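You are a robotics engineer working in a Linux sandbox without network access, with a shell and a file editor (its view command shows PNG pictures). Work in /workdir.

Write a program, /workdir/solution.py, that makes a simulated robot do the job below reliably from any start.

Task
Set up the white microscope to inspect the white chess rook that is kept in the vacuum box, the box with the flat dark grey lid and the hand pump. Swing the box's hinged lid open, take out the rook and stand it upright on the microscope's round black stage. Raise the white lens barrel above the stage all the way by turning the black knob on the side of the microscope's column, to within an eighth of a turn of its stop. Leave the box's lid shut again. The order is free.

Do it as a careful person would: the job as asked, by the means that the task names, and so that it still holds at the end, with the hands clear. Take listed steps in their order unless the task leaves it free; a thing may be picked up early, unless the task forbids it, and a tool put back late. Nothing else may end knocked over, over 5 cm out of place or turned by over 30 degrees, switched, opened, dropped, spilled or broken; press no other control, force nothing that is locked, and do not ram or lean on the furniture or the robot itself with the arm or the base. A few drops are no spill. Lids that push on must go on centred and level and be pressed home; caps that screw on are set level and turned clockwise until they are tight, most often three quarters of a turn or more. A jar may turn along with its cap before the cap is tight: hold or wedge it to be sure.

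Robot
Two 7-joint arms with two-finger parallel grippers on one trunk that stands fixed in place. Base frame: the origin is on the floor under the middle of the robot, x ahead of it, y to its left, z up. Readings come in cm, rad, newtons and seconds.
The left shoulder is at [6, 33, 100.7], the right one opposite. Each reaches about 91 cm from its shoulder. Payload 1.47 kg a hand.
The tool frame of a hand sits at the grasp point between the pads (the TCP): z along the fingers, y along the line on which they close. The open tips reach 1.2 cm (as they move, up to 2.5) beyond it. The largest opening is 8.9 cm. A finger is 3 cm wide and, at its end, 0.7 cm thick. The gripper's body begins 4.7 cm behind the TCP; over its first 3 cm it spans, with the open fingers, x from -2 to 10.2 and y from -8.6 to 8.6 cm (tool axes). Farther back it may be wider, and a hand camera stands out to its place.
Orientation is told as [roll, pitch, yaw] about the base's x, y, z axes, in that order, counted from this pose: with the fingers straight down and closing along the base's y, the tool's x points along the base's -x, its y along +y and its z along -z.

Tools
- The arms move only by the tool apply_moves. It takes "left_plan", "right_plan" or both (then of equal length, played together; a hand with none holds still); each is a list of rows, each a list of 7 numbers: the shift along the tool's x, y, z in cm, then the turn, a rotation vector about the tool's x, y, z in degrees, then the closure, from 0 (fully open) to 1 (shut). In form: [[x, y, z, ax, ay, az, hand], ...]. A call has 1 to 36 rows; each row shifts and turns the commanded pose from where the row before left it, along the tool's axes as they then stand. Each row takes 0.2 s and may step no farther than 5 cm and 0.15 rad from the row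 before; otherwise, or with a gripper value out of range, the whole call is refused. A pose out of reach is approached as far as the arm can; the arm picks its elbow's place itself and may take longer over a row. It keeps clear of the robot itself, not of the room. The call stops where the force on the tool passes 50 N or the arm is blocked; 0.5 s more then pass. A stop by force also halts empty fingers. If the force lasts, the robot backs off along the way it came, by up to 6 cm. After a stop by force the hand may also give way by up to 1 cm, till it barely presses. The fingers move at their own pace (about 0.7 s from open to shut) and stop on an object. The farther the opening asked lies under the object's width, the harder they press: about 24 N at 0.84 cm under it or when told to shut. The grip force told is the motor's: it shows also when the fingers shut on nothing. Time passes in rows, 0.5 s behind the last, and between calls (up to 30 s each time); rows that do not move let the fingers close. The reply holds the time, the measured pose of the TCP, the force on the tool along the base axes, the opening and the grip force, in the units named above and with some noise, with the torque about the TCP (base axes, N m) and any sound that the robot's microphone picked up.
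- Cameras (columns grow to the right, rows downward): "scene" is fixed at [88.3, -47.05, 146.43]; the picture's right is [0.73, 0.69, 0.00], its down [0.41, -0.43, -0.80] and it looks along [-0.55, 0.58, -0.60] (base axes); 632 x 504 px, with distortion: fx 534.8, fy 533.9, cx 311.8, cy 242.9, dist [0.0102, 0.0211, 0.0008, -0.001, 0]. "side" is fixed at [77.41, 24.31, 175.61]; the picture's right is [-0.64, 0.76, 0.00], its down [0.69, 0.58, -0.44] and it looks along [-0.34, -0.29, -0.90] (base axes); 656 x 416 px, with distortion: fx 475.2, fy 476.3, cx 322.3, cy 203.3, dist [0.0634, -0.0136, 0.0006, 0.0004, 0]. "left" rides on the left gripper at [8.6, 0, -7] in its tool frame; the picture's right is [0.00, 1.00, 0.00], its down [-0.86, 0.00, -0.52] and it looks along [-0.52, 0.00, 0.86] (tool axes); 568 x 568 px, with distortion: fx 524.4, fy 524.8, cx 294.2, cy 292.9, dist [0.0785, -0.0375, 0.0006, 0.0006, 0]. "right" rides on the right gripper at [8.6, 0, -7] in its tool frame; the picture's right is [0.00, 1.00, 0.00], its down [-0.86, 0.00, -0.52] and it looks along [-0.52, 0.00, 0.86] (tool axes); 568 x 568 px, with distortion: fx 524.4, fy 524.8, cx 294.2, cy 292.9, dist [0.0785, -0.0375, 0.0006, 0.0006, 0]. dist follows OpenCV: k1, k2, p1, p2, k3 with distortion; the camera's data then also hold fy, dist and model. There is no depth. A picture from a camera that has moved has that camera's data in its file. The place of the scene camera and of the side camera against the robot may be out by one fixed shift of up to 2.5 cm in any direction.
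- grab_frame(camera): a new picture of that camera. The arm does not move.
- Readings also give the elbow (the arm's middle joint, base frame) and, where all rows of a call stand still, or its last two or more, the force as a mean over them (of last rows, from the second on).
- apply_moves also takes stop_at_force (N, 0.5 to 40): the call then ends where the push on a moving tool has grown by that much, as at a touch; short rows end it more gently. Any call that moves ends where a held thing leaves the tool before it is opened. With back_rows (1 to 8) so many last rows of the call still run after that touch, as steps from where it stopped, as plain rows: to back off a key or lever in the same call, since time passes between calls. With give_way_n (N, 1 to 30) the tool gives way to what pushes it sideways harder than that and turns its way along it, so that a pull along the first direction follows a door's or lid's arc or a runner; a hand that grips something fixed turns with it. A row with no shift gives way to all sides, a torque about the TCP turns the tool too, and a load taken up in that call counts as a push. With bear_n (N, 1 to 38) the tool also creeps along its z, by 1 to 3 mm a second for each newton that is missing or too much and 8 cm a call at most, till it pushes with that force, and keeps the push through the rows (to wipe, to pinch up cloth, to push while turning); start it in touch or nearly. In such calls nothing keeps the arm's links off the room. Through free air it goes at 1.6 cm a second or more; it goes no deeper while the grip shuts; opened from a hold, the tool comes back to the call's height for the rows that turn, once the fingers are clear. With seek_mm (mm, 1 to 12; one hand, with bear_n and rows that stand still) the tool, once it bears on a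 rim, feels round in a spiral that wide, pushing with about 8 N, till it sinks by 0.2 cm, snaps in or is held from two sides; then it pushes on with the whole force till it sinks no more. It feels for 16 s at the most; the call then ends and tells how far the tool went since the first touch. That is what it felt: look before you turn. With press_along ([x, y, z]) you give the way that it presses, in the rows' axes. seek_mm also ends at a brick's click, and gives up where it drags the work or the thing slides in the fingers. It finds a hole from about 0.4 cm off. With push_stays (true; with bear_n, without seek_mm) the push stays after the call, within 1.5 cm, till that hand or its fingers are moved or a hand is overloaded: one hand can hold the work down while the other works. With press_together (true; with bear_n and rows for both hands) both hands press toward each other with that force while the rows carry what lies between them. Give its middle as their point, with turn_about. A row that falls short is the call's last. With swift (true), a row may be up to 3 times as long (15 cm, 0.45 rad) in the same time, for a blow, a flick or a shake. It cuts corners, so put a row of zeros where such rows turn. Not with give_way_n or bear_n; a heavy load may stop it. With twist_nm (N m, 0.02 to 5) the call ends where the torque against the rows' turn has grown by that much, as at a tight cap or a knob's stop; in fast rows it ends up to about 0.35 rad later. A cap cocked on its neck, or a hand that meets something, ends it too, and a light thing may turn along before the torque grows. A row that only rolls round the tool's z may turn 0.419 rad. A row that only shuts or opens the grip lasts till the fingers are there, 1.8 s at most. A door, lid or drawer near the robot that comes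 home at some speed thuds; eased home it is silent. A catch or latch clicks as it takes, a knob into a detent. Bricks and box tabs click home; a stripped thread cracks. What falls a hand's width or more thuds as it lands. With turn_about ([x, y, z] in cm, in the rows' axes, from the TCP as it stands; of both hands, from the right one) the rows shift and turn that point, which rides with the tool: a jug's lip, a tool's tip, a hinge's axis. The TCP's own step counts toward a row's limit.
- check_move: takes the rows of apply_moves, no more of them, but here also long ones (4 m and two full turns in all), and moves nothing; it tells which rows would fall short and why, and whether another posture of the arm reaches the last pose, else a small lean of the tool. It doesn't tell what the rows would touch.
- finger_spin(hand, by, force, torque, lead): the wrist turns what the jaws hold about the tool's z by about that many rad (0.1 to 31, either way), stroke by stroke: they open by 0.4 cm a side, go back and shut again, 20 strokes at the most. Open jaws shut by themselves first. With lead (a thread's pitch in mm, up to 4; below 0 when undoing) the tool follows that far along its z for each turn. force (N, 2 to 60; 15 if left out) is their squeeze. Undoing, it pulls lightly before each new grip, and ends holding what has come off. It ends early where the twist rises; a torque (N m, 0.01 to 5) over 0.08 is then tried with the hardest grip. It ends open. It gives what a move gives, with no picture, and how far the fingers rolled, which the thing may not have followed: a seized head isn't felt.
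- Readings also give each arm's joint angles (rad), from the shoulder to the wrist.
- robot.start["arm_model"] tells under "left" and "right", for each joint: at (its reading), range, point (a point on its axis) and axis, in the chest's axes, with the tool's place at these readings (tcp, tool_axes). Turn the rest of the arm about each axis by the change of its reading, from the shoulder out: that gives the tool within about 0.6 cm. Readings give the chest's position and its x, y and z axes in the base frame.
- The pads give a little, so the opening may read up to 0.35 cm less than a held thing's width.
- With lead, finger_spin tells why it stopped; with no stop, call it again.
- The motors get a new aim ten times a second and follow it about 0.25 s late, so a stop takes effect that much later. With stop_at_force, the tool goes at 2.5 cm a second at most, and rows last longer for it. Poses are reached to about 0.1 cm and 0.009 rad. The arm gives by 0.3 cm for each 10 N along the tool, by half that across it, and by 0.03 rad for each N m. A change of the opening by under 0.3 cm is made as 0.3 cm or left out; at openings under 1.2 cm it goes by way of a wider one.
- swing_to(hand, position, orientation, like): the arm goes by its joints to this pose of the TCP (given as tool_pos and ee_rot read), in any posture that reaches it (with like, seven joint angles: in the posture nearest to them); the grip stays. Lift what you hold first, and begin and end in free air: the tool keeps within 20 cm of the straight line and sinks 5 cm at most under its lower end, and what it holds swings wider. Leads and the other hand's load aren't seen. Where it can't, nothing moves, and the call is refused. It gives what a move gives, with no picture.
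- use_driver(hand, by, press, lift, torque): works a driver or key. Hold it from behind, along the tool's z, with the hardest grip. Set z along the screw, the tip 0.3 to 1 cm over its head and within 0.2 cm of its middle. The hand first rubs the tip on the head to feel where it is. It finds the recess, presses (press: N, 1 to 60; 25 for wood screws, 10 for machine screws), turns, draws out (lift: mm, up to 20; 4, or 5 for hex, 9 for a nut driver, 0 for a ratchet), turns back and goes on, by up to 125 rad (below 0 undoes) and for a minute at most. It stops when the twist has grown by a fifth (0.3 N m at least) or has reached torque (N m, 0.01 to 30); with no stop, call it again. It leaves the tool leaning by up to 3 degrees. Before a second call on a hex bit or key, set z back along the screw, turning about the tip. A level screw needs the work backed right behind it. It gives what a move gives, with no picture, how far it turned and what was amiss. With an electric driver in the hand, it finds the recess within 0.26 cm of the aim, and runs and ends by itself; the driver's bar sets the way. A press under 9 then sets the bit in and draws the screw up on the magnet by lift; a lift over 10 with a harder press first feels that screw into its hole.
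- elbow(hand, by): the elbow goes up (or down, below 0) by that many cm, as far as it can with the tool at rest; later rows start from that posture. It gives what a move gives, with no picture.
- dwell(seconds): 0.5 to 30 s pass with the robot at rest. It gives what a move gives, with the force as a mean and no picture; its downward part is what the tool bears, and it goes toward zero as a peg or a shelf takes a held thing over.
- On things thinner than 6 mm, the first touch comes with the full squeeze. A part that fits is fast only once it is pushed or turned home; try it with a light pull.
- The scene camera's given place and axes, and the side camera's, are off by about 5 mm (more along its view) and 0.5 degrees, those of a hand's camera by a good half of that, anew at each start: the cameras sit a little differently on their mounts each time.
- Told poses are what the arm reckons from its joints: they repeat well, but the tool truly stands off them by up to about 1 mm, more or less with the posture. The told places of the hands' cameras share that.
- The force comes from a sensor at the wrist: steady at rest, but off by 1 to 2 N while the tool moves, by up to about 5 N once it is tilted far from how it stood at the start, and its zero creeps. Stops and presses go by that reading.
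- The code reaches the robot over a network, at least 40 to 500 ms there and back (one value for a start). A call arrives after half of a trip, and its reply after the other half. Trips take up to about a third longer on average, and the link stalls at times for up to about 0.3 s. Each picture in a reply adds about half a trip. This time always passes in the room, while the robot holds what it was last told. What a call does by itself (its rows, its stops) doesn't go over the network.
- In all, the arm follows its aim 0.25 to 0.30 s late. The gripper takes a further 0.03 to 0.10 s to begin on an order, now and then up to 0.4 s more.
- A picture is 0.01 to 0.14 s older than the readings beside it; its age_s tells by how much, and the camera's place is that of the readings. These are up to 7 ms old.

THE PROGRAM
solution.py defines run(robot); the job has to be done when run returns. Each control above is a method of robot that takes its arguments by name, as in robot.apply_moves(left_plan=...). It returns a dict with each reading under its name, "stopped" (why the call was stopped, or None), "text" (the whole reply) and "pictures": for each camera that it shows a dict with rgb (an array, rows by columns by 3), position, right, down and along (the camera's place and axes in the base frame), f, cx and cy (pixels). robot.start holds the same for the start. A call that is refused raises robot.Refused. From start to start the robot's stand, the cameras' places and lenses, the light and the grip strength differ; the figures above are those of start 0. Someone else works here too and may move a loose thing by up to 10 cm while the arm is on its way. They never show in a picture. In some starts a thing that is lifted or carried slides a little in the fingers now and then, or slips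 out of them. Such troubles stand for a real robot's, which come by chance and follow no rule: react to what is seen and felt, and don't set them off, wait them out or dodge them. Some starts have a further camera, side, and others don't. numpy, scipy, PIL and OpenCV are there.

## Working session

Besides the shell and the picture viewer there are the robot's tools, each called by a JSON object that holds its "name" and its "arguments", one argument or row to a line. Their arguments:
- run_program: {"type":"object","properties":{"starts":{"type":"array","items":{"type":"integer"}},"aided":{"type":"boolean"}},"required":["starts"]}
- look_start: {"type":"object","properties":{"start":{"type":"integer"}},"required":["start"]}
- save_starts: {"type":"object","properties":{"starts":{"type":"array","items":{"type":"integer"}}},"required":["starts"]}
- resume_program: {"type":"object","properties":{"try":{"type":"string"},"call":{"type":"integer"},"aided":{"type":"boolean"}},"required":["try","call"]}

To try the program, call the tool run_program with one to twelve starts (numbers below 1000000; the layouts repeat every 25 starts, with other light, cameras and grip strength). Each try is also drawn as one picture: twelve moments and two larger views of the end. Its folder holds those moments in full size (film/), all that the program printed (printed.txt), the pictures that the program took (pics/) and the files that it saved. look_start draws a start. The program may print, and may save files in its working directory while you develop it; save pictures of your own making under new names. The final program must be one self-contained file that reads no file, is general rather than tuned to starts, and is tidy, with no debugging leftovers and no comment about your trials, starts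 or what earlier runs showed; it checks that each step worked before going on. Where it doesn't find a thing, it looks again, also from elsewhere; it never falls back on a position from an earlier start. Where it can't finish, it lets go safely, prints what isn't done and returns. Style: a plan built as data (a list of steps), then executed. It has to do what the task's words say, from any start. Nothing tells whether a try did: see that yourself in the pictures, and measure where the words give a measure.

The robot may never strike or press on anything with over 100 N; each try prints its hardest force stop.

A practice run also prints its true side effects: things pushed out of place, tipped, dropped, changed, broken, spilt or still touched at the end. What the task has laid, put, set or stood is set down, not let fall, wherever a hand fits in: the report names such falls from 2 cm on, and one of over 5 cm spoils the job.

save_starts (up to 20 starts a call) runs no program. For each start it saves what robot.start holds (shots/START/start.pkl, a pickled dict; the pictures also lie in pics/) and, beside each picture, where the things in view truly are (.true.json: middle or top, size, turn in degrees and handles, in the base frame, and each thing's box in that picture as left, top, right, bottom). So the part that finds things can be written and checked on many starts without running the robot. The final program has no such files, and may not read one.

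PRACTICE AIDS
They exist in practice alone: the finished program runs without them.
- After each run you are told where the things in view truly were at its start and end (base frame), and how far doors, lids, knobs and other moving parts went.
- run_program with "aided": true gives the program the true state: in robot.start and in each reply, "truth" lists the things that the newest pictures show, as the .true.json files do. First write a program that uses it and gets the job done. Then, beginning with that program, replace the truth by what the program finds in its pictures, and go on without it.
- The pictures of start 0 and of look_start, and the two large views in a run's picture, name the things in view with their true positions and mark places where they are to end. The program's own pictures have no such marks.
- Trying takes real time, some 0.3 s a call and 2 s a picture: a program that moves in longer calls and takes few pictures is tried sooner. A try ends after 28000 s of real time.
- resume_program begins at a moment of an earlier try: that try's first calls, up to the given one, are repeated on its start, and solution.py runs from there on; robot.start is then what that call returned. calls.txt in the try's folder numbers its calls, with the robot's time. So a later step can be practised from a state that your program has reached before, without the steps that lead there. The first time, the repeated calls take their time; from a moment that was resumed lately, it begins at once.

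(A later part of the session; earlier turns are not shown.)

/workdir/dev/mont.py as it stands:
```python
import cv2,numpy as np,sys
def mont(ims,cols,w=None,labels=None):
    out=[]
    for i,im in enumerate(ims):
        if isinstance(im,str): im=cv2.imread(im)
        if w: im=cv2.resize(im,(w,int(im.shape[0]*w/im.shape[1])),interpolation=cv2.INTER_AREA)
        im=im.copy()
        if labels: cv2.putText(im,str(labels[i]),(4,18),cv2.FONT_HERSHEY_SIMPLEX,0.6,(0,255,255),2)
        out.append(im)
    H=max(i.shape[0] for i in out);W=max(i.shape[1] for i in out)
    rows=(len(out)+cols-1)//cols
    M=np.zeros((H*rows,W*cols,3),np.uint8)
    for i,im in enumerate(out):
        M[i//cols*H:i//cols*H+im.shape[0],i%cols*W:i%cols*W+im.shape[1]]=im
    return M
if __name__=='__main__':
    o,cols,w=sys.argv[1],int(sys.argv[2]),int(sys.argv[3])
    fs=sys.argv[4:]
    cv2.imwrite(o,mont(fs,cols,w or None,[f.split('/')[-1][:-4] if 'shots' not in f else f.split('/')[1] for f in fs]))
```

```bash
cd /workdir; cat src/a_geometry.py src/b_hand.py
```

```text
"""Set up the microscope for the chess rook that is kept in the vacuum box.

The right hand does the work and the looking.  The microscope, the box and the
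rook are known by their shapes alone; where they are is found by fitting those
shapes' outlines to the hand camera's pictures.  Every motion is checked for
clearance against the fitted shapes before it is made.  The job is the list
PLAN at the end of this file.

Lengths are in cm, angles in degrees (joint angles in rad), poses are 4x4
matrices in the base frame.
"""
import itertools
from collections import namedtuple
from functools import lru_cache

import cv2
import numpy as np
from scipy.optimize import least_squares
from scipy.spatial.transform import Rotation


class Setback(Exception):
    """A step did not work out this time."""


# ---------------------------------------------------------------- poses

def shift(x=0.0, y=0.0, z=0.0):
    pose = np.eye(4)
    pose[:3, 3] = x, y, z
    return pose


def turn(axis, degrees):
    i, j = {"x": (1, 2), "y": (2, 0), "z": (0, 1)}[axis]
    cos, sin = np.cos(np.radians(degrees)), np.sin(np.radians(degrees))
    pose = np.eye(4)
    pose[[i, i, j, j], [i, j, i, j]] = cos, -sin, sin, cos
    return pose


def pose_of(position, axes):
    pose = shift(*position)
    pose[:3, :3] = axes
    return pose


def pointing(position, z, x):
    """The pose at a position with this z axis, and its x axis as near to this x as can be."""
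    z = unit(z)
    y = unit(np.cross(z, x))
    return pose_of(position, np.stack([np.cross(y, z), y, z], axis=1))


def to_base(pose, points):
    return np.asarray(points) @ pose[:3, :3].T + pose[:3, 3]


def to_own(pose, points):
    return (np.asarray(points) - pose[:3, 3]) @ pose[:3, :3]


def to_each(poses, points):
    """A point for each of the poses, or one for them all, in the base frame."""
    return (poses[:, :3, :3] @ np.asarray(points, float)[..., None])[..., 0] + poses[:, :3, 3]


def unit(vectors):
    vectors = np.asarray(vectors, float)
    return vectors / np.maximum(np.linalg.norm(vectors, axis=-1, keepdims=True), 1e-9)


def turn_between(start, end):
    """The rotation vector from one pose to another, in the first one's axes."""
    return Rotation.from_matrix(start[:3, :3].T @ end[:3, :3]).as_rotvec()


def gap(start, end):
    return np.linalg.norm(end[:3, 3] - start[:3, 3])


def subdivide(poses, step, angle):
    """The straight way through the poses, in pieces of at most step cm and angle rad."""
    way = [poses[0]]
    for start, end in zip(poses, poses[1:]):
        rotation = turn_between(start, end)
        count = int(max(gap(start, end) / step, np.linalg.norm(rotation) / angle)) + 1
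        for share in np.arange(1, count + 1) / count:
            way.append(pose_of(start[:3, 3] + share * (end[:3, 3] - start[:3, 3]),
                               start[:3, :3] @ Rotation.from_rotvec(share * rotation).as_matrix()))
    return way


# ---------------------------------------------------------------- shapes

# A part is a block or a drum (a cylinder along its own z).  Its shade tells how its
# outline stands out: LIGHT, DARK, either way (PLAIN), or not to be relied on (None).
Part = namedtuple("Part", "name pose half drum bevel shade opaque")
LIGHT, DARK, PLAIN = 1, -1, 0


def block(name, xs, ys, zs, bevel=0.0, shade=None, opaque=True):
    spans = np.array([xs, ys, zs], float)
    half = tuple((spans[:, 1] - spans[:, 0]) / 2)
    return Part(name, shift(*spans.mean(axis=1)), half, False, bevel, shade, opaque)


def drum(name, centre, radius, length, along="z", shade=None, opaque=True):
    lie = turn("x", 90) if along == "y" else np.eye(4)
    return Part(name, shift(*centre) @ lie, (radius, radius, length / 2), True, 0.0, shade, opaque)


def moved(pose, parts):
    return [part._replace(pose=pose @ part.pose) for part in parts]


def distance(part, points):
    """How far points lie outside a part; below zero inside it."""
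    own = np.abs(to_own(part.pose, points))
    if part.drum:
        over = np.stack([np.hypot(own[..., 0], own[..., 1]), own[..., 2]], axis=-1) - part.half[1:]
    else:
        over = own - part.half + part.bevel
    return np.linalg.norm(np.maximum(over, 0), axis=-1) + np.minimum(over.max(axis=-1), 0) - part.bevel


@lru_cache(maxsize=None)
def rim_points(half, is_drum, bevel):
    """Points along a part's edges, in its own frame; their hull is the part."""
    if is_drum:
        angles = np.linspace(0, 2 * np.pi, 40, endpoint=False)
        ring = np.stack([np.cos(angles), np.sin(angles)], axis=1) * half[0]
        return np.array([[*xy, z] for xy in ring for z in (-half[2], half[2])])
    grid = np.array(list(itertools.product(np.linspace(-1, 1, 7), repeat=3)))
    edges = grid[(np.abs(grid) == 1).sum(axis=1) >= 2] * (np.array(half) - bevel)
    ball = unit(list(itertools.product((-1, 0, 1), repeat=3))) * bevel
    return np.unique((edges[:, None] + ball).reshape(-1, 3), axis=0)


class Thing:
    """A known shape.  Its state is x, y, z, heading, and the setting of its one joint."""

    GRAIN = 0.5  # the distance between the points of its outline

    def __init__(self, state):
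        self.state = np.array(state, float)

    @property
    def position(self):
        return self.state[:3]

    @property
    def frame(self):
        return shift(*self.position) @ turn("z", self.state[3])

    def parts(self):
        return moved(self.frame, self.own_parts(self.state[4]))

    def at(self, x, y, z):
        return to_base(self.frame, (x, y, z))

    def with_joint(self, setting):
        return type(self)([*self.state[:4], setting])


class Microscope(Thing):
    """Origin on the bench under the stage's middle, x toward the column; joint: the barrel's rise."""

    name = "microscope"
    STAGE_HEIGHT, STAGE_RADIUS = 3.0, 4.5
    KNOB_FACE, KNOB_WIDTH = (10.5, -6.0, 15.0), 3.9
    FULL_RISE = 3.6
    # Marks are places (x, y, z, weight) that show the colour or, with a weight below zero, do not.
    COLOUR = "light"
    MARKS = ([(x, y, 3, 1) for x, y in [(-9, 0), (-9, 4), (-9, 8), (-3, -8.3), (0, 6), (0, 8.3), (0, -6), (-6, 0),
                                        (5, -8.3), (11.8, -8.3), (5, 8.3), (-4.3, -4.3)]]
             + [(x, y, 3, -2) for x, y in [(-3.5, 0), (0, -3.5), (0, 3.5), (-2.5, -2.5), (-2.5, 2.5), (-7, -7.2)]]
             + [(x, y, 3, -1) for x, y in [(-13, -6), (-13, 6), (-7, -12), (2, -12), (11, -12), (-7, 12)]])

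    @staticmethod
    def own_parts(rise):
        head = [drum("barrel", (0, 0, 15.15), 2.5, 7.4, shade=PLAIN),
                drum("lens", (0, 0, 10.05), 1.67, 2.8, shade=DARK),
                block("bracket", (2.3, 8.9), (-1.63, 1.63), (13.45, 16.9), 0.4, PLAIN)]
        return [block("foot", (-10, 13), (-9.5, 9.5), (0, 3), 0.7, LIGHT),
                drum("stage", (0, 0, 3.0), 4.46, 0.02, shade=DARK),
                drum("lamp", (-7.5, 7.25, 3.0), 0.3, 0.02, shade=DARK),
                block("switch", (-8.7, -6.2), (-7.9, -6.5), (3, 5.6)),
                drum("column", (10.5, 0, 18), 1.3, 30, shade=PLAIN),
                drum("knob", (10.5, -4.83, 15), 1.95, 2.3, "y", DARK),
                block("screen", (6.5, 12.5), (-9, 9), (26, 37.5)),
                *moved(shift(z=rise), head)]


class VacuumBox(Thing):
    """Origin on the bench under the chamber's middle, x toward the hinge; joint: the lid's angle."""

    name = "vacuum box"
    FLOOR_HEIGHT, INSIDE = 1.6, 11.2
    HINGE = (12.0, 0.0, 10.4)
    TAB_REACH = 26.4
    COLOUR = "grey"
    MARKS = ([(-8.5, -16.2, 5.7, -5)]
             + [(x, y, 5.7, 1) for x, y in [(-11, -16), (-5.5, -16), (-6, -18.5), (-8.5, -13)]]
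             + [(x, y, 1.6, 1) for x in (-11, -1, 10) for y in (-8, 1, 11)]
             + [(x, y, 0, -1) for x, y in [(-14, -17), (-14, -8), (-14, 1), (-14, 11), (-10, 15), (0, 15), (10, 15),
                                           (-10, -22), (-4, -22)]])

    @classmethod
    def own_parts(cls, angle):
        lid = [block("lid", (-24, 0), (-12, 12), (-0.25, 0.8), 0.2, PLAIN),
               block("tab", (-26.55, -23.8), (-2.2, 2.2), (0.1, 0.7), 0.2, PLAIN)]
        sides = [(-12, -cls.INSIDE), (cls.INSIDE, 12)]
        walls = ([block("wall", side, (-12, 12), (1.6, 10.4), opaque=False) for side in sides]
                 + [block("wall", (-12, 12), side, (1.6, 10.4), opaque=False) for side in sides])
        return [block("plate", (-12.5, 12.5), (-20, 13), (0, 1.6), 0.5, PLAIN),
                block("console", (-12, 2), (-19.75, -12.75), (1.6, 5), 0.4, PLAIN),
                drum("button", (-8.5, -16.2, 5.35), 0.85, 0.7, shade=PLAIN),
                drum("pump", (7, -16.5, 7.3), 2.0, 11.4, shade=PLAIN),
                drum("pump handle", (7, -16.5, 16), 1.0, 6.9, "y", PLAIN),
                *walls, *moved(shift(*cls.HINGE) @ turn("y", angle), lid)]


class Rook(Thing):
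    """Origin in its middle; joint: how far its crown leans from the vertical, toward its heading."""

    name = "rook"
    GRAIN = 0.25
    RADIUS, HEIGHT = 1.55, 5.2

    @property
    def stands(self):
        return self.state[4] == 0

    @property
    def pose(self):
        """Its own frame, with z toward the crown."""
        return self.frame @ turn("y", self.state[4])

    @staticmethod
    def own_parts(lean):
        return moved(turn("y", lean), [drum("rook", (0, 0, -2.3), 1.7, 0.55, shade=PLAIN),
                                       drum("rook", (0, 0, -0.3), 1.03, 3.4, shade=PLAIN),
                                       drum("rook", (0, 0, 1.95), 1.38, 1.2, shade=PLAIN)])


# ---------------------------------------------------------------- the hand's shape

FULL_OPENING = 8.9
HAND_CAMERA = pose_of((8.6, 0, -7), np.array([[0, -0.854, -0.52], [1, 0, 0], [0, -0.52, 0.854]]))


def finger_tip(opening):
    """How far the finger tips reach beyond the TCP: the fingers ride on 5.5 cm links."""
    return np.sqrt(5.5 ** 2 - (opening / 2 - 0.9) ** 2) - 3.0


def finger_parts(opening):
    tip, pad = finger_tip(opening), opening / 2
    finger = [block("pad", (-1.5, 1.5), (pad, pad + 0.7), (tip - 4.5, tip)),
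              block("finger", (-1.5, 1.5), (pad + 0.3, pad + 1.3), (tip - 4.5, tip - 1.8)),
              block("knuckle", (-1.7, 1.7), (pad, pad + 3.4), (tip - 7, tip - 3.6))]
    return finger + moved(turn("z", 180), finger)


def chain(start, end, radius):
    """Balls (x, y, z, radius) that fill a rod."""
    count = int(np.linalg.norm(np.subtract(end, start)) / max(radius, 0.8)) + 2
    return [(*centre, radius) for centre in np.linspace(start, end, count)]


@lru_cache(maxsize=None)
def hand_balls(opening):
    """Balls that fill the fingers, the gripper's body, the camera and the wrist, in the tool's frame."""
    tip, pad = finger_tip(opening), opening / 2
    elbow = np.interp(opening, (0, 3, 5.5, 8.9), (4.4, 5.6, 6.6, 7.7)), min(-4.2, -2.4 - pad)
    finger = [ball for x in (-1.15, 0, 1.15)
              for ball in chain((x, pad + 0.35, tip - 0.35), (x, pad + 0.35, tip - 2), 0.35)]
    for x in (-0.7, 0.7):
        corners = [(x, pad + 0.7, tip - 2.6), (x, pad + 1.1, tip - 4.6), (x, pad + 2.6, tip - 6.1), (x, *elbow)]
        finger += [ball for start, end in zip(corners, corners[1:]) for ball in chain(start, end, 1.0)[:-1]]
    finger += chain((0, *elbow), (0, 3.5, -9.5), 1.5)
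    body = (chain((0, -3, -6.5), (0, 3, -6.5), 2.3) + chain((0, -2, -9), (0, 2, -9), 3.3)
            + chain((0, -1.5, -12), (0, 1.5, -12), 3.9) + chain((0, 0, -19), (0, 0, -25), 4.5)
            + chain((9, 0, -9), (3.8, 0, -12.5), 1.5) + [(9.5, 0, -8.2, 2.4), (0, 0, -16.5, 5.5)])
    return np.vstack([finger, np.multiply(finger, (1, -1, 1, 1)), body])
```

```bash
cd /workdir; cat src/c_vision.py src/d_arm.py
```

```text
# ---------------------------------------------------------------- seeing

class View:
    """A picture without its distortion, the camera's pose, and the pixels that no finger hides."""

    def __init__(self, picture, tool, opening):
        self.focus = np.array([picture["f"], picture.get("fy", picture["f"])])
        self.centre = np.array([picture["cx"], picture["cy"]])
        lens = np.array([[self.focus[0], 0, self.centre[0]], [0, self.focus[1], self.centre[1]], [0, 0, 1]])
        bend = np.array(picture.get("dist", np.zeros(5)), float)
        rgb = np.asarray(picture["rgb"], np.float32) / 255
        self.image = cv2.GaussianBlur(cv2.undistort(rgb, lens, bend), (0, 0), 0.8)
        axes = np.array([picture["right"], picture["down"], picture["along"]], float).T
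        self.pose = pose_of(picture["position"], Rotation.from_matrix(axes).as_matrix())
        self.free = (cv2.undistort(np.ones(rgb.shape[:2], np.float32), lens, bend) > 0.99).astype(np.uint8)
        for part in moved(tool, finger_parts(opening)):
            pixels, depth = self.project(to_base(part.pose, rim_points(part.half, part.drum, part.bevel)))
            cv2.fillConvexPoly(self.free, cv2.convexHull(pixels[depth > 1].astype(np.int32)), 0)
        self.free = cv2.erode(self.free, np.ones((21, 21), np.uint8), borderValue=0)

    def project(self, points, correction=np.eye(4)):
        own = to_own(self.pose @ correction, points)
        depth = own[..., 2]
        return own[..., :2] / np.maximum(depth, 0.5)[..., None] * self.focus + self.centre, depth

    def colour(self, name):
        """A layer from -1 to 1 that tells whether each pixel is "light" or "grey"; 0 where unseen."""
        smooth = cv2.GaussianBlur(self.image, (0, 0), 2) + 0.03
        if name == "light":
            layer = smooth.min(axis=2) / np.percentile(smooth.min(axis=2), 98)
        else:
            coolness = smooth[..., 1] / smooth[..., 0]
            layer = cv2.erode(0.7 + 8 * (coolness - np.median(coolness[self.free > 0])), np.ones((7, 7)))
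        return (2 * np.clip(layer, 0, 1) - 1) * self.free


def read(layer, pixels):
    """A layer's values at the nearest pixels; those outside the picture read its border."""
    rows = np.clip(pixels[..., 1] + 0.5, 0, layer.shape[0] - 1).astype(np.intp)
    columns = np.clip(pixels[..., 0] + 0.5, 0, layer.shape[1] - 1).astype(np.intp)
    return layer[rows, columns]


# Points on a thing's outline in one view: the part of each, its place in that part and in the room,
# and the outward step in the picture in which misfits are counted (a pixel, or more from close by).
Outline = namedtuple("Outline", "numbers places points steps")
RAY = np.concatenate([np.arange(0.25, 3, 0.35), np.arange(3, 24, 0.8)])


def outline(thing, view, others):
    """The visible outline.  Parts of the same name blend, so only their common outline counts."""
    parts, columns = thing.parts(), [(np.zeros(0, int), np.zeros((0, 3)), np.zeros((0, 3)), np.zeros((0, 2)))]
    for number, part in enumerate(parts):
        rim = rim_points(part.half, part.drum, part.bevel)
        pixels, depth = view.project(to_base(part.pose, rim))
        rim, pixels, depth = rim[depth > 2], pixels[depth > 2], depth[depth > 2]
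        if part.shade is None or len(rim) < 3:
            continue
        first = cv2.convexHull(pixels.astype(np.float32), returnPoints=False).ravel()
        second = np.roll(first, -1)
        sides = pixels[second] - pixels[first]
        lengths = np.linalg.norm(sides, axis=1) * np.minimum(depth[first], depth[second]) / view.focus[0]
        ends = np.cumsum(lengths)
        marks = np.arange(thing.GRAIN / 2, ends[-1], thing.GRAIN)
        side = np.searchsorted(ends, marks)
        share = ((ends[side] - marks) / lengths[side])[:, None]
        places = rim[first[side]] * share + rim[second[side]] * (1 - share)
        points = to_base(part.pose, places)
        pixels, depth = view.project(points)
        steps = unit(sides[side])[:, ::-1] * (1, -1) * np.clip(25 / depth, 1, 3)[:, None]
        seen = np.flatnonzero(read(view.free, pixels))
        for other in [*parts, *others]:
            if other is not part and other.opaque:
                for way in (RAY, -RAY) if other.name == part.name else (RAY,):
                    rays = points[seen, None] + unit(view.pose[:3, 3] - points[seen])[:, None] * way[:, None]
                    seen = seen[(distance(other, rays) > 0.02 * np.minimum(RAY, 10) - 0.01).all(axis=1)]
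        columns.append((np.full(len(seen), number), places[seen], points[seen], steps[seen]))
    return Outline(*map(np.concatenate, zip(*columns)))


def nearest_edges(thing, view, line, reach):
    """For each outline point: how many steps out the picture's edge lies, and how clear it is (0 to 1)."""
    if len(line.points) == 0:
        return np.zeros(0), np.zeros(0)
    offsets = np.arange(-reach - 2, reach + 2.1, 0.5)
    out, along = line.steps[:, None], line.steps[:, None, ::-1] * (1, -1)
    grid = view.project(line.points)[0][:, None] + out * offsets[:, None]
    strips = np.mean([cv2.remap(view.image, (grid + side * along).astype(np.float32), None, cv2.INTER_LINEAR,
                                borderMode=cv2.BORDER_REPLICATE) for side in (-2, 0, 2)], axis=0)
    change = strips[:, :-4] - strips[:, 4:]
    lighter_inside = change.mean(axis=2)
    strength = np.abs(lighter_inside) + 2 * np.linalg.norm(change - lighter_inside[..., None], axis=2)
    strength *= lighter_inside * np.array([part.shade or 0 for part in thing.parts()])[line.numbers, None] >= 0
    before, here, after = strength[:, :-2], strength[:, 1:-1], strength[:, 2:]
    offsets = offsets[3:-3]
    contrast = (here >= before) * (here > after) * here / (strips.mean(axis=(1, 2))[:, None] + 0.1)
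    best = np.arange(len(grid)), (np.sqrt(contrast) * np.exp(-(offsets / reach) ** 2)).argmax(axis=1)
    peak = 0.25 * (after - before)[best] / np.maximum((2 * here - before - after)[best], 1e-6)
    return offsets[best[1]] + np.clip(peak, -0.25, 0.25), np.clip(contrast[best] / 0.08 - 0.4, 0, 1)


def agreement(thing, view, others=()):
    """The share of the outline that lies on edges.  Small parts count for more than their length."""
    line = outline(thing, view, others)
    offsets, clear = nearest_edges(thing, view, line, 4)
    weights = 1 / np.sqrt(np.bincount(line.numbers)[line.numbers])
    return (weights * clear * np.exp(-(offsets / 2.5) ** 2)).sum() / max(weights.sum(), 11)


def small_motion(values):
    return pose_of(values[:3], Rotation.from_rotvec(values[3:], degrees=True).as_matrix())


def fit(thing, doubt, views, others=(), reaches=(14, 7, 4, 3), seat_doubt=0.0):
    """Fit a thing's state to the views; doubt tells how far each of its values may be off.

    With a seat_doubt (cm and degrees), the error of the camera's seat on the hand is fitted too,
    and the views are corrected for it.  That correction is returned beside the thing.
    """
    doubt = np.concatenate([doubt, np.full(6, seat_doubt)])
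    free = np.flatnonzero(doubt)
    guess, told, kind = np.concatenate([thing.state, np.zeros(6)]), [view.pose for view in views], type(thing)

    def unpack(scaled):
        values = guess.copy()
        values[free] += scaled * doubt[free]
        return kind(values[:5]), small_motion(values[5:])

    def misfit(scaled, matches, tolerance):
        trial, trial_seat = unpack(scaled)
        poses, errors = np.array([part.pose for part in trial.parts()]), [scaled]
        for view, line, edges, clear in matches:
            pixels = view.project(to_each(poses[line.numbers], line.places), np.linalg.inv(seat) @ trial_seat)[0]
            off = ((pixels - edges) * line.steps).sum(axis=1) / (line.steps ** 2).sum(axis=1) / tolerance
            errors.append(np.sqrt(clear * np.log1p(off ** 2)) * np.sign(off))
        return np.concatenate(errors)

    scaled, seat = np.zeros(len(free)), np.eye(4)
    for reach in reaches:
        matches = []
        for view in views:
            line = outline(thing, view, others)
            offsets, clear = nearest_edges(thing, view, line, reach)
            matches.append((view, line, view.project(line.points)[0] + line.steps * offsets[:, None], clear))
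        scaled = least_squares(misfit, scaled, args=(matches, reach / 4), max_nfev=12).x
        thing, seat = unpack(scaled)
        for view, pose in zip(views, told):
            view.pose = pose @ seat
    return thing, seat


def best_fit(guesses, doubt, view, others=(), reaches=(14, 7, 4, 3), least=0.55):
    """The guess that agrees best with the view once it is fitted, or None if none reaches the least."""
    best = None
    for guess in guesses:
        thing, _ = fit(guess, doubt, [view], others, reaches)
        share = agreement(thing, view, others)
        if share > least:
            least, best = share, thing
        if share > 0.8:
            break
    return best


def level_grid(xs, ys, height):
    return np.stack(np.meshgrid(xs, ys, float(height), indexing="ij"), axis=-1)[:, :, 0]


def search(kind, view, heights, setting=0.0):
    """Find the microscope or the box by its marks, anywhere on a bench of one of these heights."""
    layer, marks, scored = view.colour(kind.COLOUR), np.array(kind.MARKS, float), []
    for height in heights:
        grid = level_grid(np.arange(0, 120), np.arange(-80, 80), height)
        maps = {z: read(layer, view.project(grid + (0, 0, z))[0]) for z in set(marks[:, 2])}
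        for heading in range(-180, 180, 5):
            offsets = np.rint(to_base(turn("z", heading), marks[:, :3])).astype(int)
            score = sum(weight * np.roll(maps[z], (-dx, -dy), axis=(0, 1))
                        for (dx, dy, _), (_, _, z, weight) in zip(offsets, marks))
            score = cv2.GaussianBlur(score, (0, 0), 0.7)
            scored.append((score.max(), *grid.reshape(-1, 3)[score.argmax()], heading, setting))
    guesses = []
    for _, *state in sorted(scored, reverse=True):
        if all(np.abs((state - other.state) / (4, 4, 7, 20, 1)).max() > 1 for other in guesses):
            guesses.append(kind(state))
    return best_fit(guesses[:8], (3, 3, 3, 8, 0), view, reaches=(20, 12, 7, 4, 3), least=0.68)


def light_blobs(view, height, count):
    """Places at this height where the view shows something small and lighter than what is around it."""
    grid = level_grid(np.arange(20, 100, 0.25), np.arange(-65, 65, 0.25), height)
    pixels = view.project(grid)[0]
    level = np.sqrt(read(view.image.min(axis=2), pixels))
    surround = cv2.morphologyEx(level, cv2.MORPH_OPEN, cv2.getStructuringElement(cv2.MORPH_ELLIPSE, (19, 19)))
    blob = cv2.GaussianBlur((level - surround) * read(view.free, pixels), (0, 0), 3.5)
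    peaks = (blob == cv2.dilate(blob, np.ones((13, 13)))) & (blob > 0.03)
    return grid[peaks][np.argsort(-blob[peaks])[:count]]


def slide(rook, view, others):
    """Slide a guess at the rook over the level around it: the best score of its outline, and the rook there."""
    line = outline(rook, view, others)
    moves = level_grid(*[np.arange(-2.4, 2.5, 0.2)] * 2, 0).reshape(-1, 1, 3)
    pixels, level = view.project(line.points + moves)[0], np.sqrt(view.image.min(axis=2))
    contrast = read(level, pixels - 3 * line.steps) - read(level, pixels + 3 * line.steps)
    score = np.tanh(np.maximum(contrast, -0.4 * contrast) / 0.1) * read(view.free, pixels)
    score = score.sum(axis=1) / max(len(line.points), 45)
    return score.max(), Rook(rook.state + (*moves[score.argmax(), 0], 0, 0))


def best_rook(guesses, view, others):
    """The guess at the rook that fits the view best, or None if none is convincing."""
    best, least = None, 1.25
    for score, rook in sorted((slide(guess, view, others) for guess in guesses), key=lambda pair: -pair[0])[:5]:
        rook, _ = fit(rook, (0.5, 0.5, 0, 0 if rook.stands else 15, 0), [view], others, (7, 4, 3))
        score += agreement(rook, view, others)
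        if score > least:
            best, least = rook, score
    return best


# ---------------------------------------------------------------- planning the arm's way

LEAST_ROOM, TRAVEL_ROOM = 0.2, 2.0


def room(centres, radii, obstacles):
    """For each set of balls, the least distance to any obstacle."""
    return np.min([(distance(part, centres) - radii).min(axis=-1) for part in obstacles], axis=0)


def carried(tools, balls):
    return np.einsum("nij,kj->nki", tools[:, :3, :3], balls[:, :3]) + tools[:, None, :3, 3]


class Arm:
    """The right arm's kinematics and bulk.  All methods take many postures at once."""

    def __init__(self, start):
        model = start["arm_model"]["right"]
        chest = pose_of(start["chest position"], np.transpose(start["chest axes"]))
        self.axes = unit(model["axis"]) @ chest[:3, :3].T
        self.points = to_base(chest, model["point"])
        self.tool = chest @ pose_of(model["tcp"], np.transpose(model["tool_axes"]))
        self.zero = np.array(model["at"])
        self.low, self.high = np.transpose(model["range"])

    def forward(self, postures):
        """The tool's pose, and a point on and the direction of each joint's axis."""
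        motion, points, axes = np.tile(np.eye(4), (len(postures), 1, 1)), [], []
        for axis, point, angles in zip(self.axes, self.points, (postures - self.zero).T):
            points.append(motion[:, :3, :3] @ point + motion[:, :3, 3])
            axes.append(motion[:, :3, :3] @ axis)
            motion[:, :3, :3] = motion[:, :3, :3] @ Rotation.from_rotvec(angles[:, None] * axis).as_matrix()
            motion[:, :3, 3] = points[-1] - motion[:, :3, :3] @ point
        return motion @ self.tool, np.stack(points, axis=1), np.stack(axes, axis=1)

    def strain(self, postures):
        """Each joint's share in how awkward a posture is: near a limit, elbow swung out, wrist bent back."""
        strain = ((2 * postures - self.low - self.high) / (self.high - self.low)) ** 6
        strain[:, 2] += 0.3 * postures[:, 2] ** 2
        strain[:, 5] += np.minimum(postures[:, 5] - 0.3, 0) ** 2
        return strain

    def inverse(self, targets, postures, rounds, easing=0.0):
        """Postures near the given ones that reach the targets, and whether they do."""
        for _ in range(rounds):
            tools, points, axes = self.forward(postures)
            turning = Rotation.from_matrix(targets[..., :3, :3] @ tools[:, :3, :3].transpose(0, 2, 1)).as_rotvec()
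            error = np.hstack([(targets[..., :3, 3] - tools[:, :3, 3]) / 20, turning])
            effect = np.dstack([np.cross(axes, tools[:, None, :3, 3] - points) / 20, axes])
            wish = easing * (self.strain(postures - 0.01) - self.strain(postures + 0.01)) / 0.02
            rest = error - np.einsum("nji,nj->ni", effect, wish)
            normal = effect.transpose(0, 2, 1) @ effect + 1e-3 * np.eye(6)
            step = wish + (effect @ np.linalg.solve(normal, rest[..., None]))[..., 0]
            step /= np.maximum(np.abs(step).max(axis=1, keepdims=True) / 0.4, 1)
            postures = np.clip(postures + step, self.low + 0.08, self.high - 0.08)
        return postures, np.linalg.norm(error, axis=1) < 0.01

    def room(self, postures, balls, obstacles):
        tools, points, axes = self.forward(postures)
        corners = [to_each(tools, (0, 0, -24.7)), points[:, 5], points[:, 5] - 24 * axes[:, 4], points[:, 3]]
        links = np.concatenate([np.linspace(a, b, 7, axis=1) for a, b in zip(corners, corners[1:])], axis=1)
        radii = np.concatenate([balls[:, 3], np.repeat((4.7, 5.2, 6.0), 7)])
        return room(np.concatenate([carried(tools, balls), links], axis=1), radii, obstacles)

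    def rate(self, stroke, now, balls, obstacles):
        """The cost of the best posture from which the arm can follow a stroke, and that posture."""
        seeds = [now] + [(0.6, 0.6, 0, 1.5, twist, 1.0, roll) for twist in (-1.8, 0, 1.8) for roll in (-2, 0, 2)]
        postures, able = self.inverse(stroke[0], np.array(seeds, float), 30, easing=0.3)
        way = [postures]
        for pose in subdivide(stroke, 3, 0.2)[1:]:
            postures, reached = self.inverse(pose, postures, 3)
            able &= reached
            way.append(postures)
        options = [(np.inf, None)]
        for track in np.stack(way, axis=1)[able]:
            least = self.room(track, balls, obstacles).min()
            if least >= LEAST_ROOM:
                options.append((1 / min(least + 0.3, 2) + self.strain(track).sum(axis=1).max()
                                + 0.15 * np.abs(track[0] - now).sum(), track[0]))
        return min(options, key=lambda option: option[0])

    def choose(self, strokes, now, balls, obstacles):
        """Those strokes (lists of poses) that can be made, best first, each with the posture to begin in."""
        rooms = [room(carried(np.array(subdivide(stroke, 2, 0.2)), balls), balls[:, 3], obstacles).min()
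                 for stroke in strokes]
        rated = [(*self.rate(stroke, now, balls, obstacles), stroke)
                 for stroke, least in zip(strokes, rooms) if least >= LEAST_ROOM]
        rated.sort(key=lambda option: option[0])
        return [(stroke, posture) for cost, posture, stroke in rated if cost < np.inf]

    def route(self, start, goal, balls, obstacles):
        """Postures that lead from start to goal with room to spare, or None."""
        detours = [(shares, shift(back * size, 0, up * size))
                   for size in (3, 6, 10, 15, 22, 30) for back, up in ((0, 1), (-0.7, 0.7), (-1, 0))
                   for shares in ((0.5,), (0.2, 0.8), (0, 0.5), (0.5, 1), (0, 0.5, 1))]
        for shares, aside in [((0.5,), np.eye(4)), *detours]:
            vias = start + np.outer(shares, goal - start)
            vias, reached = self.inverse(aside @ self.forward(vias)[0], vias, 12)
            stations = [start, *vias, goal]
            if reached.all() and self.is_clear(stations, balls, obstacles):
                return stations
        return None

    def is_clear(self, stations, balls, obstacles):
        track = np.vstack([stations[0]] + [between(a, b, 0.025) for a, b in zip(stations, stations[1:])])
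        rooms = self.room(track, balls, obstacles)
        gone = np.concatenate([[0], np.cumsum(np.linalg.norm(np.diff(track, axis=0), axis=1))])
        wanted = np.minimum(rooms[0] + 3 * gone, rooms[-1] + 3 * (gone[-1] - gone)) - 0.2
        return bool(np.all(rooms >= np.minimum(wanted, TRAVEL_ROOM)))


def between(start, end, step):
    """Postures from behind start up to end, no joint turning by more than step from one to the next."""
    return np.linspace(start, end, int(np.abs(end - start).max() / step) + 2)[1:]


# ---------------------------------------------------------------- driving a hand

FINGERS_DOWN = np.diag([-1.0, 1.0, -1.0])


def roll_pitch_yaw(pose):
    axes = pose[:3, :3] @ FINGERS_DOWN
    yaw = np.arctan2(axes[1, 0], axes[0, 0])
    rest = turn("z", -np.degrees(yaw))[:3, :3] @ axes
    return [float(angle) for angle in (np.arctan2(-rest[1, 2], rest[1, 1]), np.arctan2(-rest[2, 0], rest[0, 0]), yaw)]


class Hand:
    """One hand of the robot, with its latest readings."""

    def __init__(self, robot, side):
        self.robot, self.side, self.readings = robot, side, robot.start
        self.asked = FULL_OPENING if self.opening > FULL_OPENING - 0.3 else self.opening
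        self.camera_seat = np.eye(4)

    def reading(self, name):
        return np.array(self.readings[f"{self.side}_{name}"], float)

    @property
    def pose(self):
        axes = Rotation.from_euler("xyz", self.reading("ee_rot")).as_matrix() @ FINGERS_DOWN
        return pose_of(self.reading("tool_pos"), axes)

    @property
    def posture(self):
        return self.reading("joint angles")

    @property
    def opening(self):
        return float(self.reading("gripper_width"))

    def play(self, steps, **stops):
        rows = [[*map(float, step), float(1 - self.asked / FULL_OPENING)] for step in steps]
        for first in range(0, len(rows), 36):
            self.readings = self.robot.apply_moves(**{f"{self.side}_plan": rows[first:first + 36]}, **stops)
            if self.readings["stopped"]:
                return True
        return False

    def feel(self, *poses, step=2.5, angle=0.12, **stops):
        """Move straight through the poses; tell whether something ended the move early."""
        way = subdivide([self.pose, *poses], step, angle)
        return self.play([(*to_own(a, b[:3, 3]), *np.degrees(turn_between(a, b))) for a, b in zip(way, way[1:])],
                         **stops)

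    def move(self, *poses, **pace):
        self.feel(*poses, **pace)
        self.check_arrival(poses[-1])

    def swing(self, pose, posture):
        self.readings = self.robot.swing_to(hand=self.side, position=pose[:3, 3].tolist(),
                                            orientation=roll_pitch_yaw(pose), like=posture.tolist())
        self.check_arrival(pose)

    def check_arrival(self, pose):
        if self.readings["stopped"] or gap(self.pose, pose) > 1:
            raise Setback(f"the hand did not get where it should ({self.readings['stopped'] or 'out of reach'})")

    def grip(self, opening):
        if opening != self.asked:
            self.asked = opening
            self.play(np.zeros((2, 6)))

    def view(self, picture=None):
        view = View(picture or self.robot.grab_frame(camera=self.side)["pictures"][self.side], self.pose, self.opening)
        view.pose = view.pose @ self.camera_seat
        return view
```

```bash
cd /workdir; cat dev/vt.py dev/devlog.py dev/build.sh; echo ------; cat dev/pt.py; ls runs/009_start0; tail -60 runs/009_start0/printed.txt
```

```text
import sys,glob,os,pickle
sys.path.insert(0,'/workdir/dev')
for f in sorted(glob.glob('/workdir/src/[abc]_*.py')): exec(compile(open(f).read(),f,'exec'))
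from mont import mont
np.set_printoptions(suppress=True,precision=2,linewidth=200)
def ld(f): return pickle.load(open(f,'rb'))
def toolpose(r,h='right'): return pose_of(r[h+'_tool_pos'],Rotation.from_euler('xyz',r[h+'_ee_rot']).as_matrix()@np.diag([-1.,1,-1]))
def mkview(r,h='right'): return View(r['pictures'][h],toolpose(r,h),r[h+'_gripper_width'])
def tru(r):
    T={t['name']:t for t in r['truth']}; out={}
    if 'microscope stage' in T:
        s=T['microscope stage']; rise=3.6-T['microscope head']['now'] if 'microscope head' in T else (300-T['microscope focus knob']['now'])*.012
        out['mic']=Microscope([*s['top'][:2],74,s['yaw']+90,rise])
    if 'vacuum box lid' in T:
        l=T['vacuum box lid']; yaw=np.degrees(np.arctan2(-l['axis'][0],l['axis'][1])); a=l['now']
        h=to_base(turn('z',yaw)@shift(12,0,10.4)@turn('y',a),[-25.6,0,.4])
        out['box']=VacuumBox([*(np.array(l['handles'][0])-h)[:2],74,yaw,a])
    if 'resin rook' in T:
        t=T['resin rook']; out['rook']=Rook([*t['centre'],t['yaw'],t['tilt']])
    return out
def draw(view,things,others=(),s=1.,sp=6):
    im=(255*np.clip(view.image[...,::-1],0,1)**.7).astype(np.uint8); im[view.free==0]//=2
    im=cv2.resize(im,None,fx=s,fy=s,interpolation=cv2.INTER_CUBIC)
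    for t in things:
        L=outline(t,view,others); off,cl=nearest_edges(t,view,L,4)
        for p,o,c in zip(view.project(L.points)[0],off,cl):
            q=(p+.5)*s-.5; col=(0,255,0) if c>.5 and abs(o)<1.2 else (0,200,255) if c>.5 else (0,0,255)
            cv2.circle(im,tuple(int(v*16) for v in q),16,col,-1,cv2.LINE_AA,4)
    return im
def st(i):
    import json
    r=ld(f'/workdir/shots/{i}/start.pkl'); T={}
    for f in glob.glob(f'/workdir/shots/{i}/pics/*.true.json'):
        for t in json.load(open(f))['things']: T.setdefault(t['name'],t)
    r['truth']=list(T.values()); return r
def rv(run,n):
    r=ld(glob.glob(f'/workdir/runs/{run}*/v{n:02d}.pkl')[0]); h=list(r['pictures'])[0]; v=mkview(r,h); v.pose=v.pose@r['seat']; return r,v


# ======== development wrapper (never part of the final file) ========
import pickle, time
np.set_printoptions(suppress=True, precision=2, linewidth=220)
_T={}; _n=[0]; _J=[None]
def _tru(truth):
    T={t['name']:t for t in truth or []}; _T.update(T); out={}
    if 'microscope stage' in T:
        s=T['microscope stage']; rise=3.6-_T['microscope head']['now'] if 'microscope head' in _T else 0
        out['mic']=np.array([*s['top'][:2],74,s['yaw']+90,rise])
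    if 'vacuum box lid' in T:
        l=T['vacuum box lid']; yaw=np.degrees(np.arctan2(-l['axis'][0],l['axis'][1])); a=l['now']
        h=to_base(turn('z',yaw)@shift(12,0,10.4)@turn('y',a),[-25.6,0,.4])
        out['box']=np.array([*(np.array(l['handles'][0])-h)[:2],74,yaw,a])
    if 'resin rook' in T:
        t=T['resin rook']; out['rook']=np.array([*t['centre'],t['yaw'],t['tilt']])
    return out
_last={}
_view=Hand.view
def view(self,picture=None):
    r={'truth':self.robot.start.get('truth')}
    if picture is None:
        r=self.robot.grab_frame(camera=self.side); picture=r['pictures'][self.side]
    _last.update(_tru(r.get('truth'))); _n[0]+=1; j=_J[0]
    pickle.dump(dict(self.readings,pictures={self.side:picture},truth=r.get('truth'),seat=self.camera_seat,known={k:getattr(j,k).state for k in('microscope','box','rook') if getattr(j,k)},hold=j.hold and j.hold.rook_in_tool),open('v%02d.pkl'%_n[0],'wb'))
    return _view(self,picture)
Hand.view=view
_follow=Job.follow
def follow(self,thing,view,doubt,settings=()):
    f=_follow(self,thing,view,doubt,settings); k='mic' if isinstance(f,Microscope) else 'box'
    print('   v%02d'%_n[0],k,'agree %.2f'%agreement(f,view),('err %s'%(f.state-_last[k])) if k in _last else f.state); return f
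Job.follow=follow
_rook_in=Job.rook_in
def rook_in(self,view,places):
    f=_rook_in(self,view,places)
    print('   v%02d'%_n[0],'rook',f and '%s score %.2f %.2f'%(f.state,slide(f,view,self.fixtures())[0],agreement(f,view,self.fixtures())),'true',_last.get('rook','')); return f
Job.rook_in=rook_in
def _note(self,what):
    r=self.readings; j=_J[0]; _last.update(_tru(r.get('truth')))
    rm=j.arm.room(j.hand.posture[None],j.balls(j.hand.opening)[-12:],j.obstacles())[0] if j.microscope and j.box else 9
    ex=[l for l in r['text'].split('\n') if 'sound' in l or 'heard' in l]
    line='%s t%.0f p%s w%.2f F%s q%s armroom %.1f %s %s'%(what,r['time_s'],self.pose[:3,3],self.opening,self.reading('ft_force'),self.posture,rm,(r['stopped'] or '')[:90],ex or '')
    if j.hold and r.get('truth') and any(t['name']=='resin rook' for t in r['truth']): line+=' inhand %s tilt %s'%(to_own(self.pose,_last['rook'][:3])-j.hold.rook_in_tool[:3,3],_last['rook'][4])
    open('moves.txt','a').write(line+'\n')
    if ex or rm<.5 or (r['stopped'] and 'grown' not in r['stopped'] and 'grew' not in r['stopped']): print('     ',line)
_play=Hand.play
def play(self,steps,**stops):
    s=_play(self,steps,**stops); _note(self,'play%d %s'%(len(steps),stops or '')); return s
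Hand.play=play
_swing=Hand.swing
def swing(self,pose,posture):
    try: _swing(self,pose,posture)
    finally: _note(self,'swing dq%.2f'%np.abs(self.posture-posture).max())
Hand.swing=swing
def _wrap(step):
    def action(job):
        _J[0]=job; t=time.process_time(); print('>>',step.goal,'t%.0f'%job.hand.readings['time_s']); open('moves.txt','a').write('>> '+step.goal+'\n')
        try: step.action(job)
        finally: open('moves.txt','a').write('cpu %.1f\n'%(time.process_time()-t))
    return step._replace(action=action)
PLAN=[_wrap(s) for s in PLAN]
#!/bin/bash
# build.sh [extra files...]
cd /workdir; cat src/[a-z]_*.py "$@" > solution.py; python -m py_compile solution.py && wc -l solution.py
------
import sys,glob,os,pickle,time
for f in sorted(glob.glob('/workdir/src/[a-z]_*.py')): exec(compile(open(f).read(),f,'exec'))
np.set_printoptions(suppress=True,precision=2,linewidth=200)
class R0:
    def __init__(s,i=0): s.start=pickle.load(open(f'/workdir/shots/{i}/start.pkl','rb'))
def mkjob(dx=0,dy=0,lid=0,rise=0):
    j=Job(R0()); j.microscope=Microscope([52.5+dx,30+dy,74,0,rise]); j.box=VacuumBox([64+dx,-17.5+dy,74,0,lid]); return j
def why(j,stroke,opening,spare=()):
    balls=j.balls(opening); obs=j.obstacles(spare); P=np.array(subdivide(stroke,2,.2)); C=carried(P,balls)
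    r=sorted((float((distance(p,C)-balls[:,3]).min()),p.name,balls[np.unravel_index((distance(p,C)-balls[:,3]).argmin(),C.shape[:2])[1]].round(1).tolist()) for p in obs); print(' hand',[(round(a,2),b,c) for a,b,c in r[:3]])
    seeds=[(0.6, 0.6, 0, 1.5, twist, 1.0, roll) for twist in (-1.8, 0, 1.8) for roll in (-2, 0, 2)]
    q,able=j.arm.inverse(stroke[0],np.array(seeds,float),30,easing=.3); way=[q]; a0=able.copy()
    for pose in subdivide(stroke,3,.2)[1:]:
        q,re=j.arm.inverse(pose,q,3); able&=re; way.append(q)
    for t,a,b in zip(np.stack(way,1),a0,able):
        r=sorted((round(float(j.arm.room(t,balls[-1:],[p]).min()),1),p.name) for p in obs)[:2]
        print('  ',t[0],t[-1],a,b,r,'wrist',j.arm.forward(t[:1])[1][0,5])
class Refused(Exception): pass
class Fake:
    Refused=Refused
    def __init__(s,i=0):
        s.start=R0(i).start; s.r=dict(s.start); s.arm=Arm(s.start); s.stopw=0; s.n=0; s.verbose=False
    def put(s,T,q):
        s.r=dict(s.r); s.r['right_tool_pos']=T[:3,3]; s.r['right_ee_rot']=roll_pitch_yaw(T); s.r['right_joint angles']=q; s.r['stopped']=None; s.n+=1; return s.r
    def swing_to(s,hand,position,orientation,like):
        T=pose_of(position,Rotation.from_euler('xyz',orientation).as_matrix()@FINGERS_DOWN)
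        if s.verbose: print('     swing',T[:3,3],np.array(like))
        return s.put(T,np.array(like))
    def apply_moves(s,left_plan=None,right_plan=None,**kw):
        if left_plan: s.r=dict(s.r,left_tool_pos=PARKING); return s.r
        T=pose_of(s.r['right_tool_pos'],Rotation.from_euler('xyz',s.r['right_ee_rot']).as_matrix()@FINGERS_DOWN); q=np.array([s.r['right_joint angles']])
        for row in right_plan:
            assert np.linalg.norm(row[:3])<5 and np.linalg.norm(row[3:6])<8.59
            T=T@small_motion(np.array(row[:6])); q,ok=s.arm.inverse(T,q,4)
            if not ok[0]: print('     UNREACH',T[:3,3],q)
        w=8.9*(1-row[6]); s.r['right_gripper_width']=w if w>0.1 else s.stopw
        if 'stop_at_force' in kw and kw['stop_at_force']==3: T=shift(z=1)@T
        r=s.put(T,q[0])
        if 'twist_nm' in kw: r['stopped']='twist'
        return r
def dry(dx=0,dy=0,rook=None,only_rook=False,verbose=False,i=0):
    robot=Fake(i); robot.verbose=verbose; W={}
    W['rook']=Rook([64+dx,-17.5+dy,78.2,0,0]) if rook is None else Rook(np.add(rook,[dx,dy,0,0,0]))
    class J(Job0):
        def __init__(s,r):
            Job0.__init__(s,r); s.microscope=Microscope([52.5+dx,30+dy,74,0,3.6*only_rook]); s.box=VacuumBox([64+dx,-17.5+dy,74,0,99*only_rook]); s.hand.view=lambda *a:None; W['job']=s
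        def follow(s,thing,*a): return thing
        def check_camera(s):
            if not only_rook:
                for n in range(3): s.look(s.microscope_looks(n))
            s.camera_checked=True
        def rook_in(s,view,places): return W['rook']
        def raise_barrel(s): robot.stopw=3.9; Job0.raise_barrel(s)
        def take_rook(s,kinds,by_flank):
            g=s.hand.grip
            def grip(o):
                if o==0: robot.stopw=5.2 if s.hand.asked==7 else 3.1
                g(o)
            s.hand.grip=grip
            try: Job0.take_rook(s,kinds,by_flank)
            finally: del s.hand.grip
        def set_rook_down(s,options):
            if options:
                T=options[0][0][2]@s.hold.rook_in_tool; a=T[:3,2]
                W['rook']=Rook([*T[:3,3],0,0] if a[2]>.9 else [*T[:3,3],np.degrees(np.arctan2(a[1],a[0])),90])
            Job0.set_rook_down(s,options)
    global Job,PLAN
    P0=PLAN; log=[]
    def wrap(st):
        def act(job):
            t=time.time(); n=robot.n
            try: getattr(job,st.action.__name__)()
            finally:
                log.append(st.action.__name__)
                if verbose: print('>>',st.goal,'%.1fs'%(time.time()-t),robot.n-n,'calls')
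        return st._replace(action=act)
    PLAN=[wrap(s) for s in P0]; Job=J
    try: run(robot)
    finally: PLAN=P0; Job=Job0
    return log
Job0=Job
calls.txt
film
film.png
moves.txt
pics
printed.txt
solution.py
v01.pkl
v02.pkl
v03.pkl
v04.pkl
v05.pkl
v06.pkl
v07.pkl
v08.pkl
v09.pkl
v10.pkl
v11.pkl
v12.pkl
v13.pkl
v14.pkl
v15.pkl
v16.pkl
v17.pkl
v18.pkl
v19.pkl
v20.pkl
v21.pkl
v22.pkl
v23.pkl
v24.pkl
>> find the microscope and the box t0
>> check the hand camera t0
   v03 mic agree 0.95 err [-0.06  0.33  0.31 -0.14 -0.05]
   v04 mic agree 0.94 err [ 0.31  0.06  0.28 -0.02  0.  ]
   v05 mic agree 0.92 err [0.3  0.07 0.11 0.09 0.07]
>> raise the barrel t16
   v06 mic agree 0.97 err [-0.    0.02 -0.01 -0.04 -0.  ]
   v07 mic agree 0.93 err [-0.01 -0.01 -0.01  0.18  0.01]
   v08 mic agree 0.96 err [-0.02 -0.03 -0.01 -0.08 -0.01]
>> open the lid t72
   v09 box agree 0.92 err [ 0.03 -0.01 -0.01 -0.25 -1.43]
   v10 box agree 0.74 err [-0.09  0.3  -0.01 -0.35 -0.36]
   v11 box agree 0.90 err [ 0.01  0.04 -0.01 -0.28 -2.07]
>> find the rook t108
   v12 rook [ 64.2  -17.45  78.19   0.     0.  ] score 0.98 0.81 true [ 64.1 -17.5  78.2 -90.    0. ]
>> take the rook from above t112
   v13 rook [ 64.11 -17.46  78.19   0.     0.  ] score 0.93 0.83 true [ 64.1 -17.5  78.2 -90.    0. ]
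>> set the rook on the bench t136
      play10 {'stop_at_force': 3} t145 p[52.47 15.   79.02] w2.99 F[0.4 0.3 0.2] q[ 0.76  0.89  0.07  1.24 -0.07  1.02 -1.52] armroom -0.1 stopped in row 8 (right hand): the force on the tool changed by as much as was asked; the   inhand [-0.09 -0.05  0.02] tilt 0.0
      play2  t146 p[52.46 15.   79.02] w4.69 F[ 0.1  0.  -0.1] q[ 0.76  0.89  0.07  1.24 -0.07  1.02 -1.52] armroom -0.1   inhand [-0.09 -0.04  0.02] tilt 0.0
   v14 rook [52.47 14.94 76.59  0.    0.  ] score 0.91 0.85 true [ 52.5  14.9  76.6 -60.    0. ]
>> take the rook by its flank t148
   v15 rook [52.46 15.01 76.59  0.    0.  ] score 0.89 0.90 true [ 52.5  14.9  76.6 -60.    0. ]
>> stand the rook on the stage t177
      play10 {'stop_at_force': 3} t186 p[51.91 29.85 80.66] w2.96 F[0.1 0.1 1. ] q[ 1.09  1.05  0.04  1.3  -1.96  0.92  2.38] armroom 0.1 stopped in row 9 (right hand): the force on the tool changed by as much as was asked; the   inhand [-0.01  0.11  0.  ] tilt 0.0
      play2  t187 p[51.91 29.85 80.65] w4.62 F[-0.2  0.2  0.4] q[ 1.09  1.05  0.04  1.3  -1.96  0.92  2.38] armroom 0.1   inhand [-0.    0.11  0.  ] tilt 0.0
   v16 rook [52.48 30.06 79.59  0.    0.  ] score 0.73 0.73 true [ 52.5  29.9  79.6 -60.    0. ]
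>> shut the lid t189
   v17 box agree 0.90 err [ 0.31  0.19 -0.01 -0.18 -2.94]
   v18 box agree 0.79 err [ 0.14  0.3  -0.01 -0.74 -2.34]
      play5 {'stop_at_force': 8} t218 p[ 78.28 -17.4  111.76] w3.43 F[0.1 0.2 0.5] q[ 0.24  0.57  0.01  1.04 -0.17  1.   -1.25] armroom 9.3 stopped in row 5 (right hand): the force on the tool changed by as much as was asked; the  
Could not shut the lid: the hand did not get where it should (stopped in row 5 (right hand): the force on the tool changed by as much as was asked; the commanded pose now lies on the row's line, as far along as the tool got).
>> shut the lid t220
   v19 box agree 0.90 err [ 0.01  0.06 -0.01 -0.33 -2.23]
   v20 box agree 0.75 err [ 0.14  0.25 -0.01 -0.63 -2.3 ]
      play5 {'stop_at_force': 8} t235 p[ 78.7  -17.32 111.49] w3.47 F[ 0.4  0.5 -0.4] q[ 0.27  0.61 -0.03  0.97 -0.13  1.04 -1.28] armroom 9.0 stopped in row 5 (right hand): the force on the tool changed by as much as was asked; the  
Could not shut the lid: the hand did not get where it should (stopped in row 5 (right hand): the force on the tool changed by as much as was asked; the commanded pose now lies on the row's line, as far along as the tool got).
>> shut the lid t236
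   v21 box agree 0.91 err [-0.03  0.04 -0.01 -0.3  -2.01]
   v22 box agree 0.79 err [ 0.12  0.27 -0.01 -0.68 -2.38]
      play5 {'stop_at_force': 8} t253 p[ 78.68 -17.38 111.72] w3.47 F[0.4 0.3 0.6] q[ 0.29  0.6  -0.07  1.   -0.1   1.01 -1.29] armroom 9.0 stopped in row 5 (right hand): the force on the tool changed by as much as was asked; the  
Could not shut the lid: the hand did not get where it should (stopped in row 5 (right hand): the force on the tool changed by as much as was asked; the commanded pose now lies on the row's line, as far along as the tool got).
>> shut the lid t255
   v23 box agree 0.91 err [ 0.01  0.05 -0.01 -0.31 -2.13]
   v24 box agree 0.79 err [ 0.13  0.26 -0.01 -0.6  -2.21]
      play5 {'stop_at_force': 8} t271 p[ 78.69 -17.34 111.65] w3.54 F[0.6 0.2 1.3] q[ 0.26  0.62 -0.03  0.96 -0.13  1.05 -1.28] armroom 9.2 stopped in row 5 (right hand): the force on the tool changed by as much as was asked; the  
Could not shut the lid: the hand did not get where it should (stopped in row 5 (right hand): the force on the tool changed by as much as was asked; the commanded pose now lies on the row's line, as far along as the tool got).
Not done: shut the lid
```

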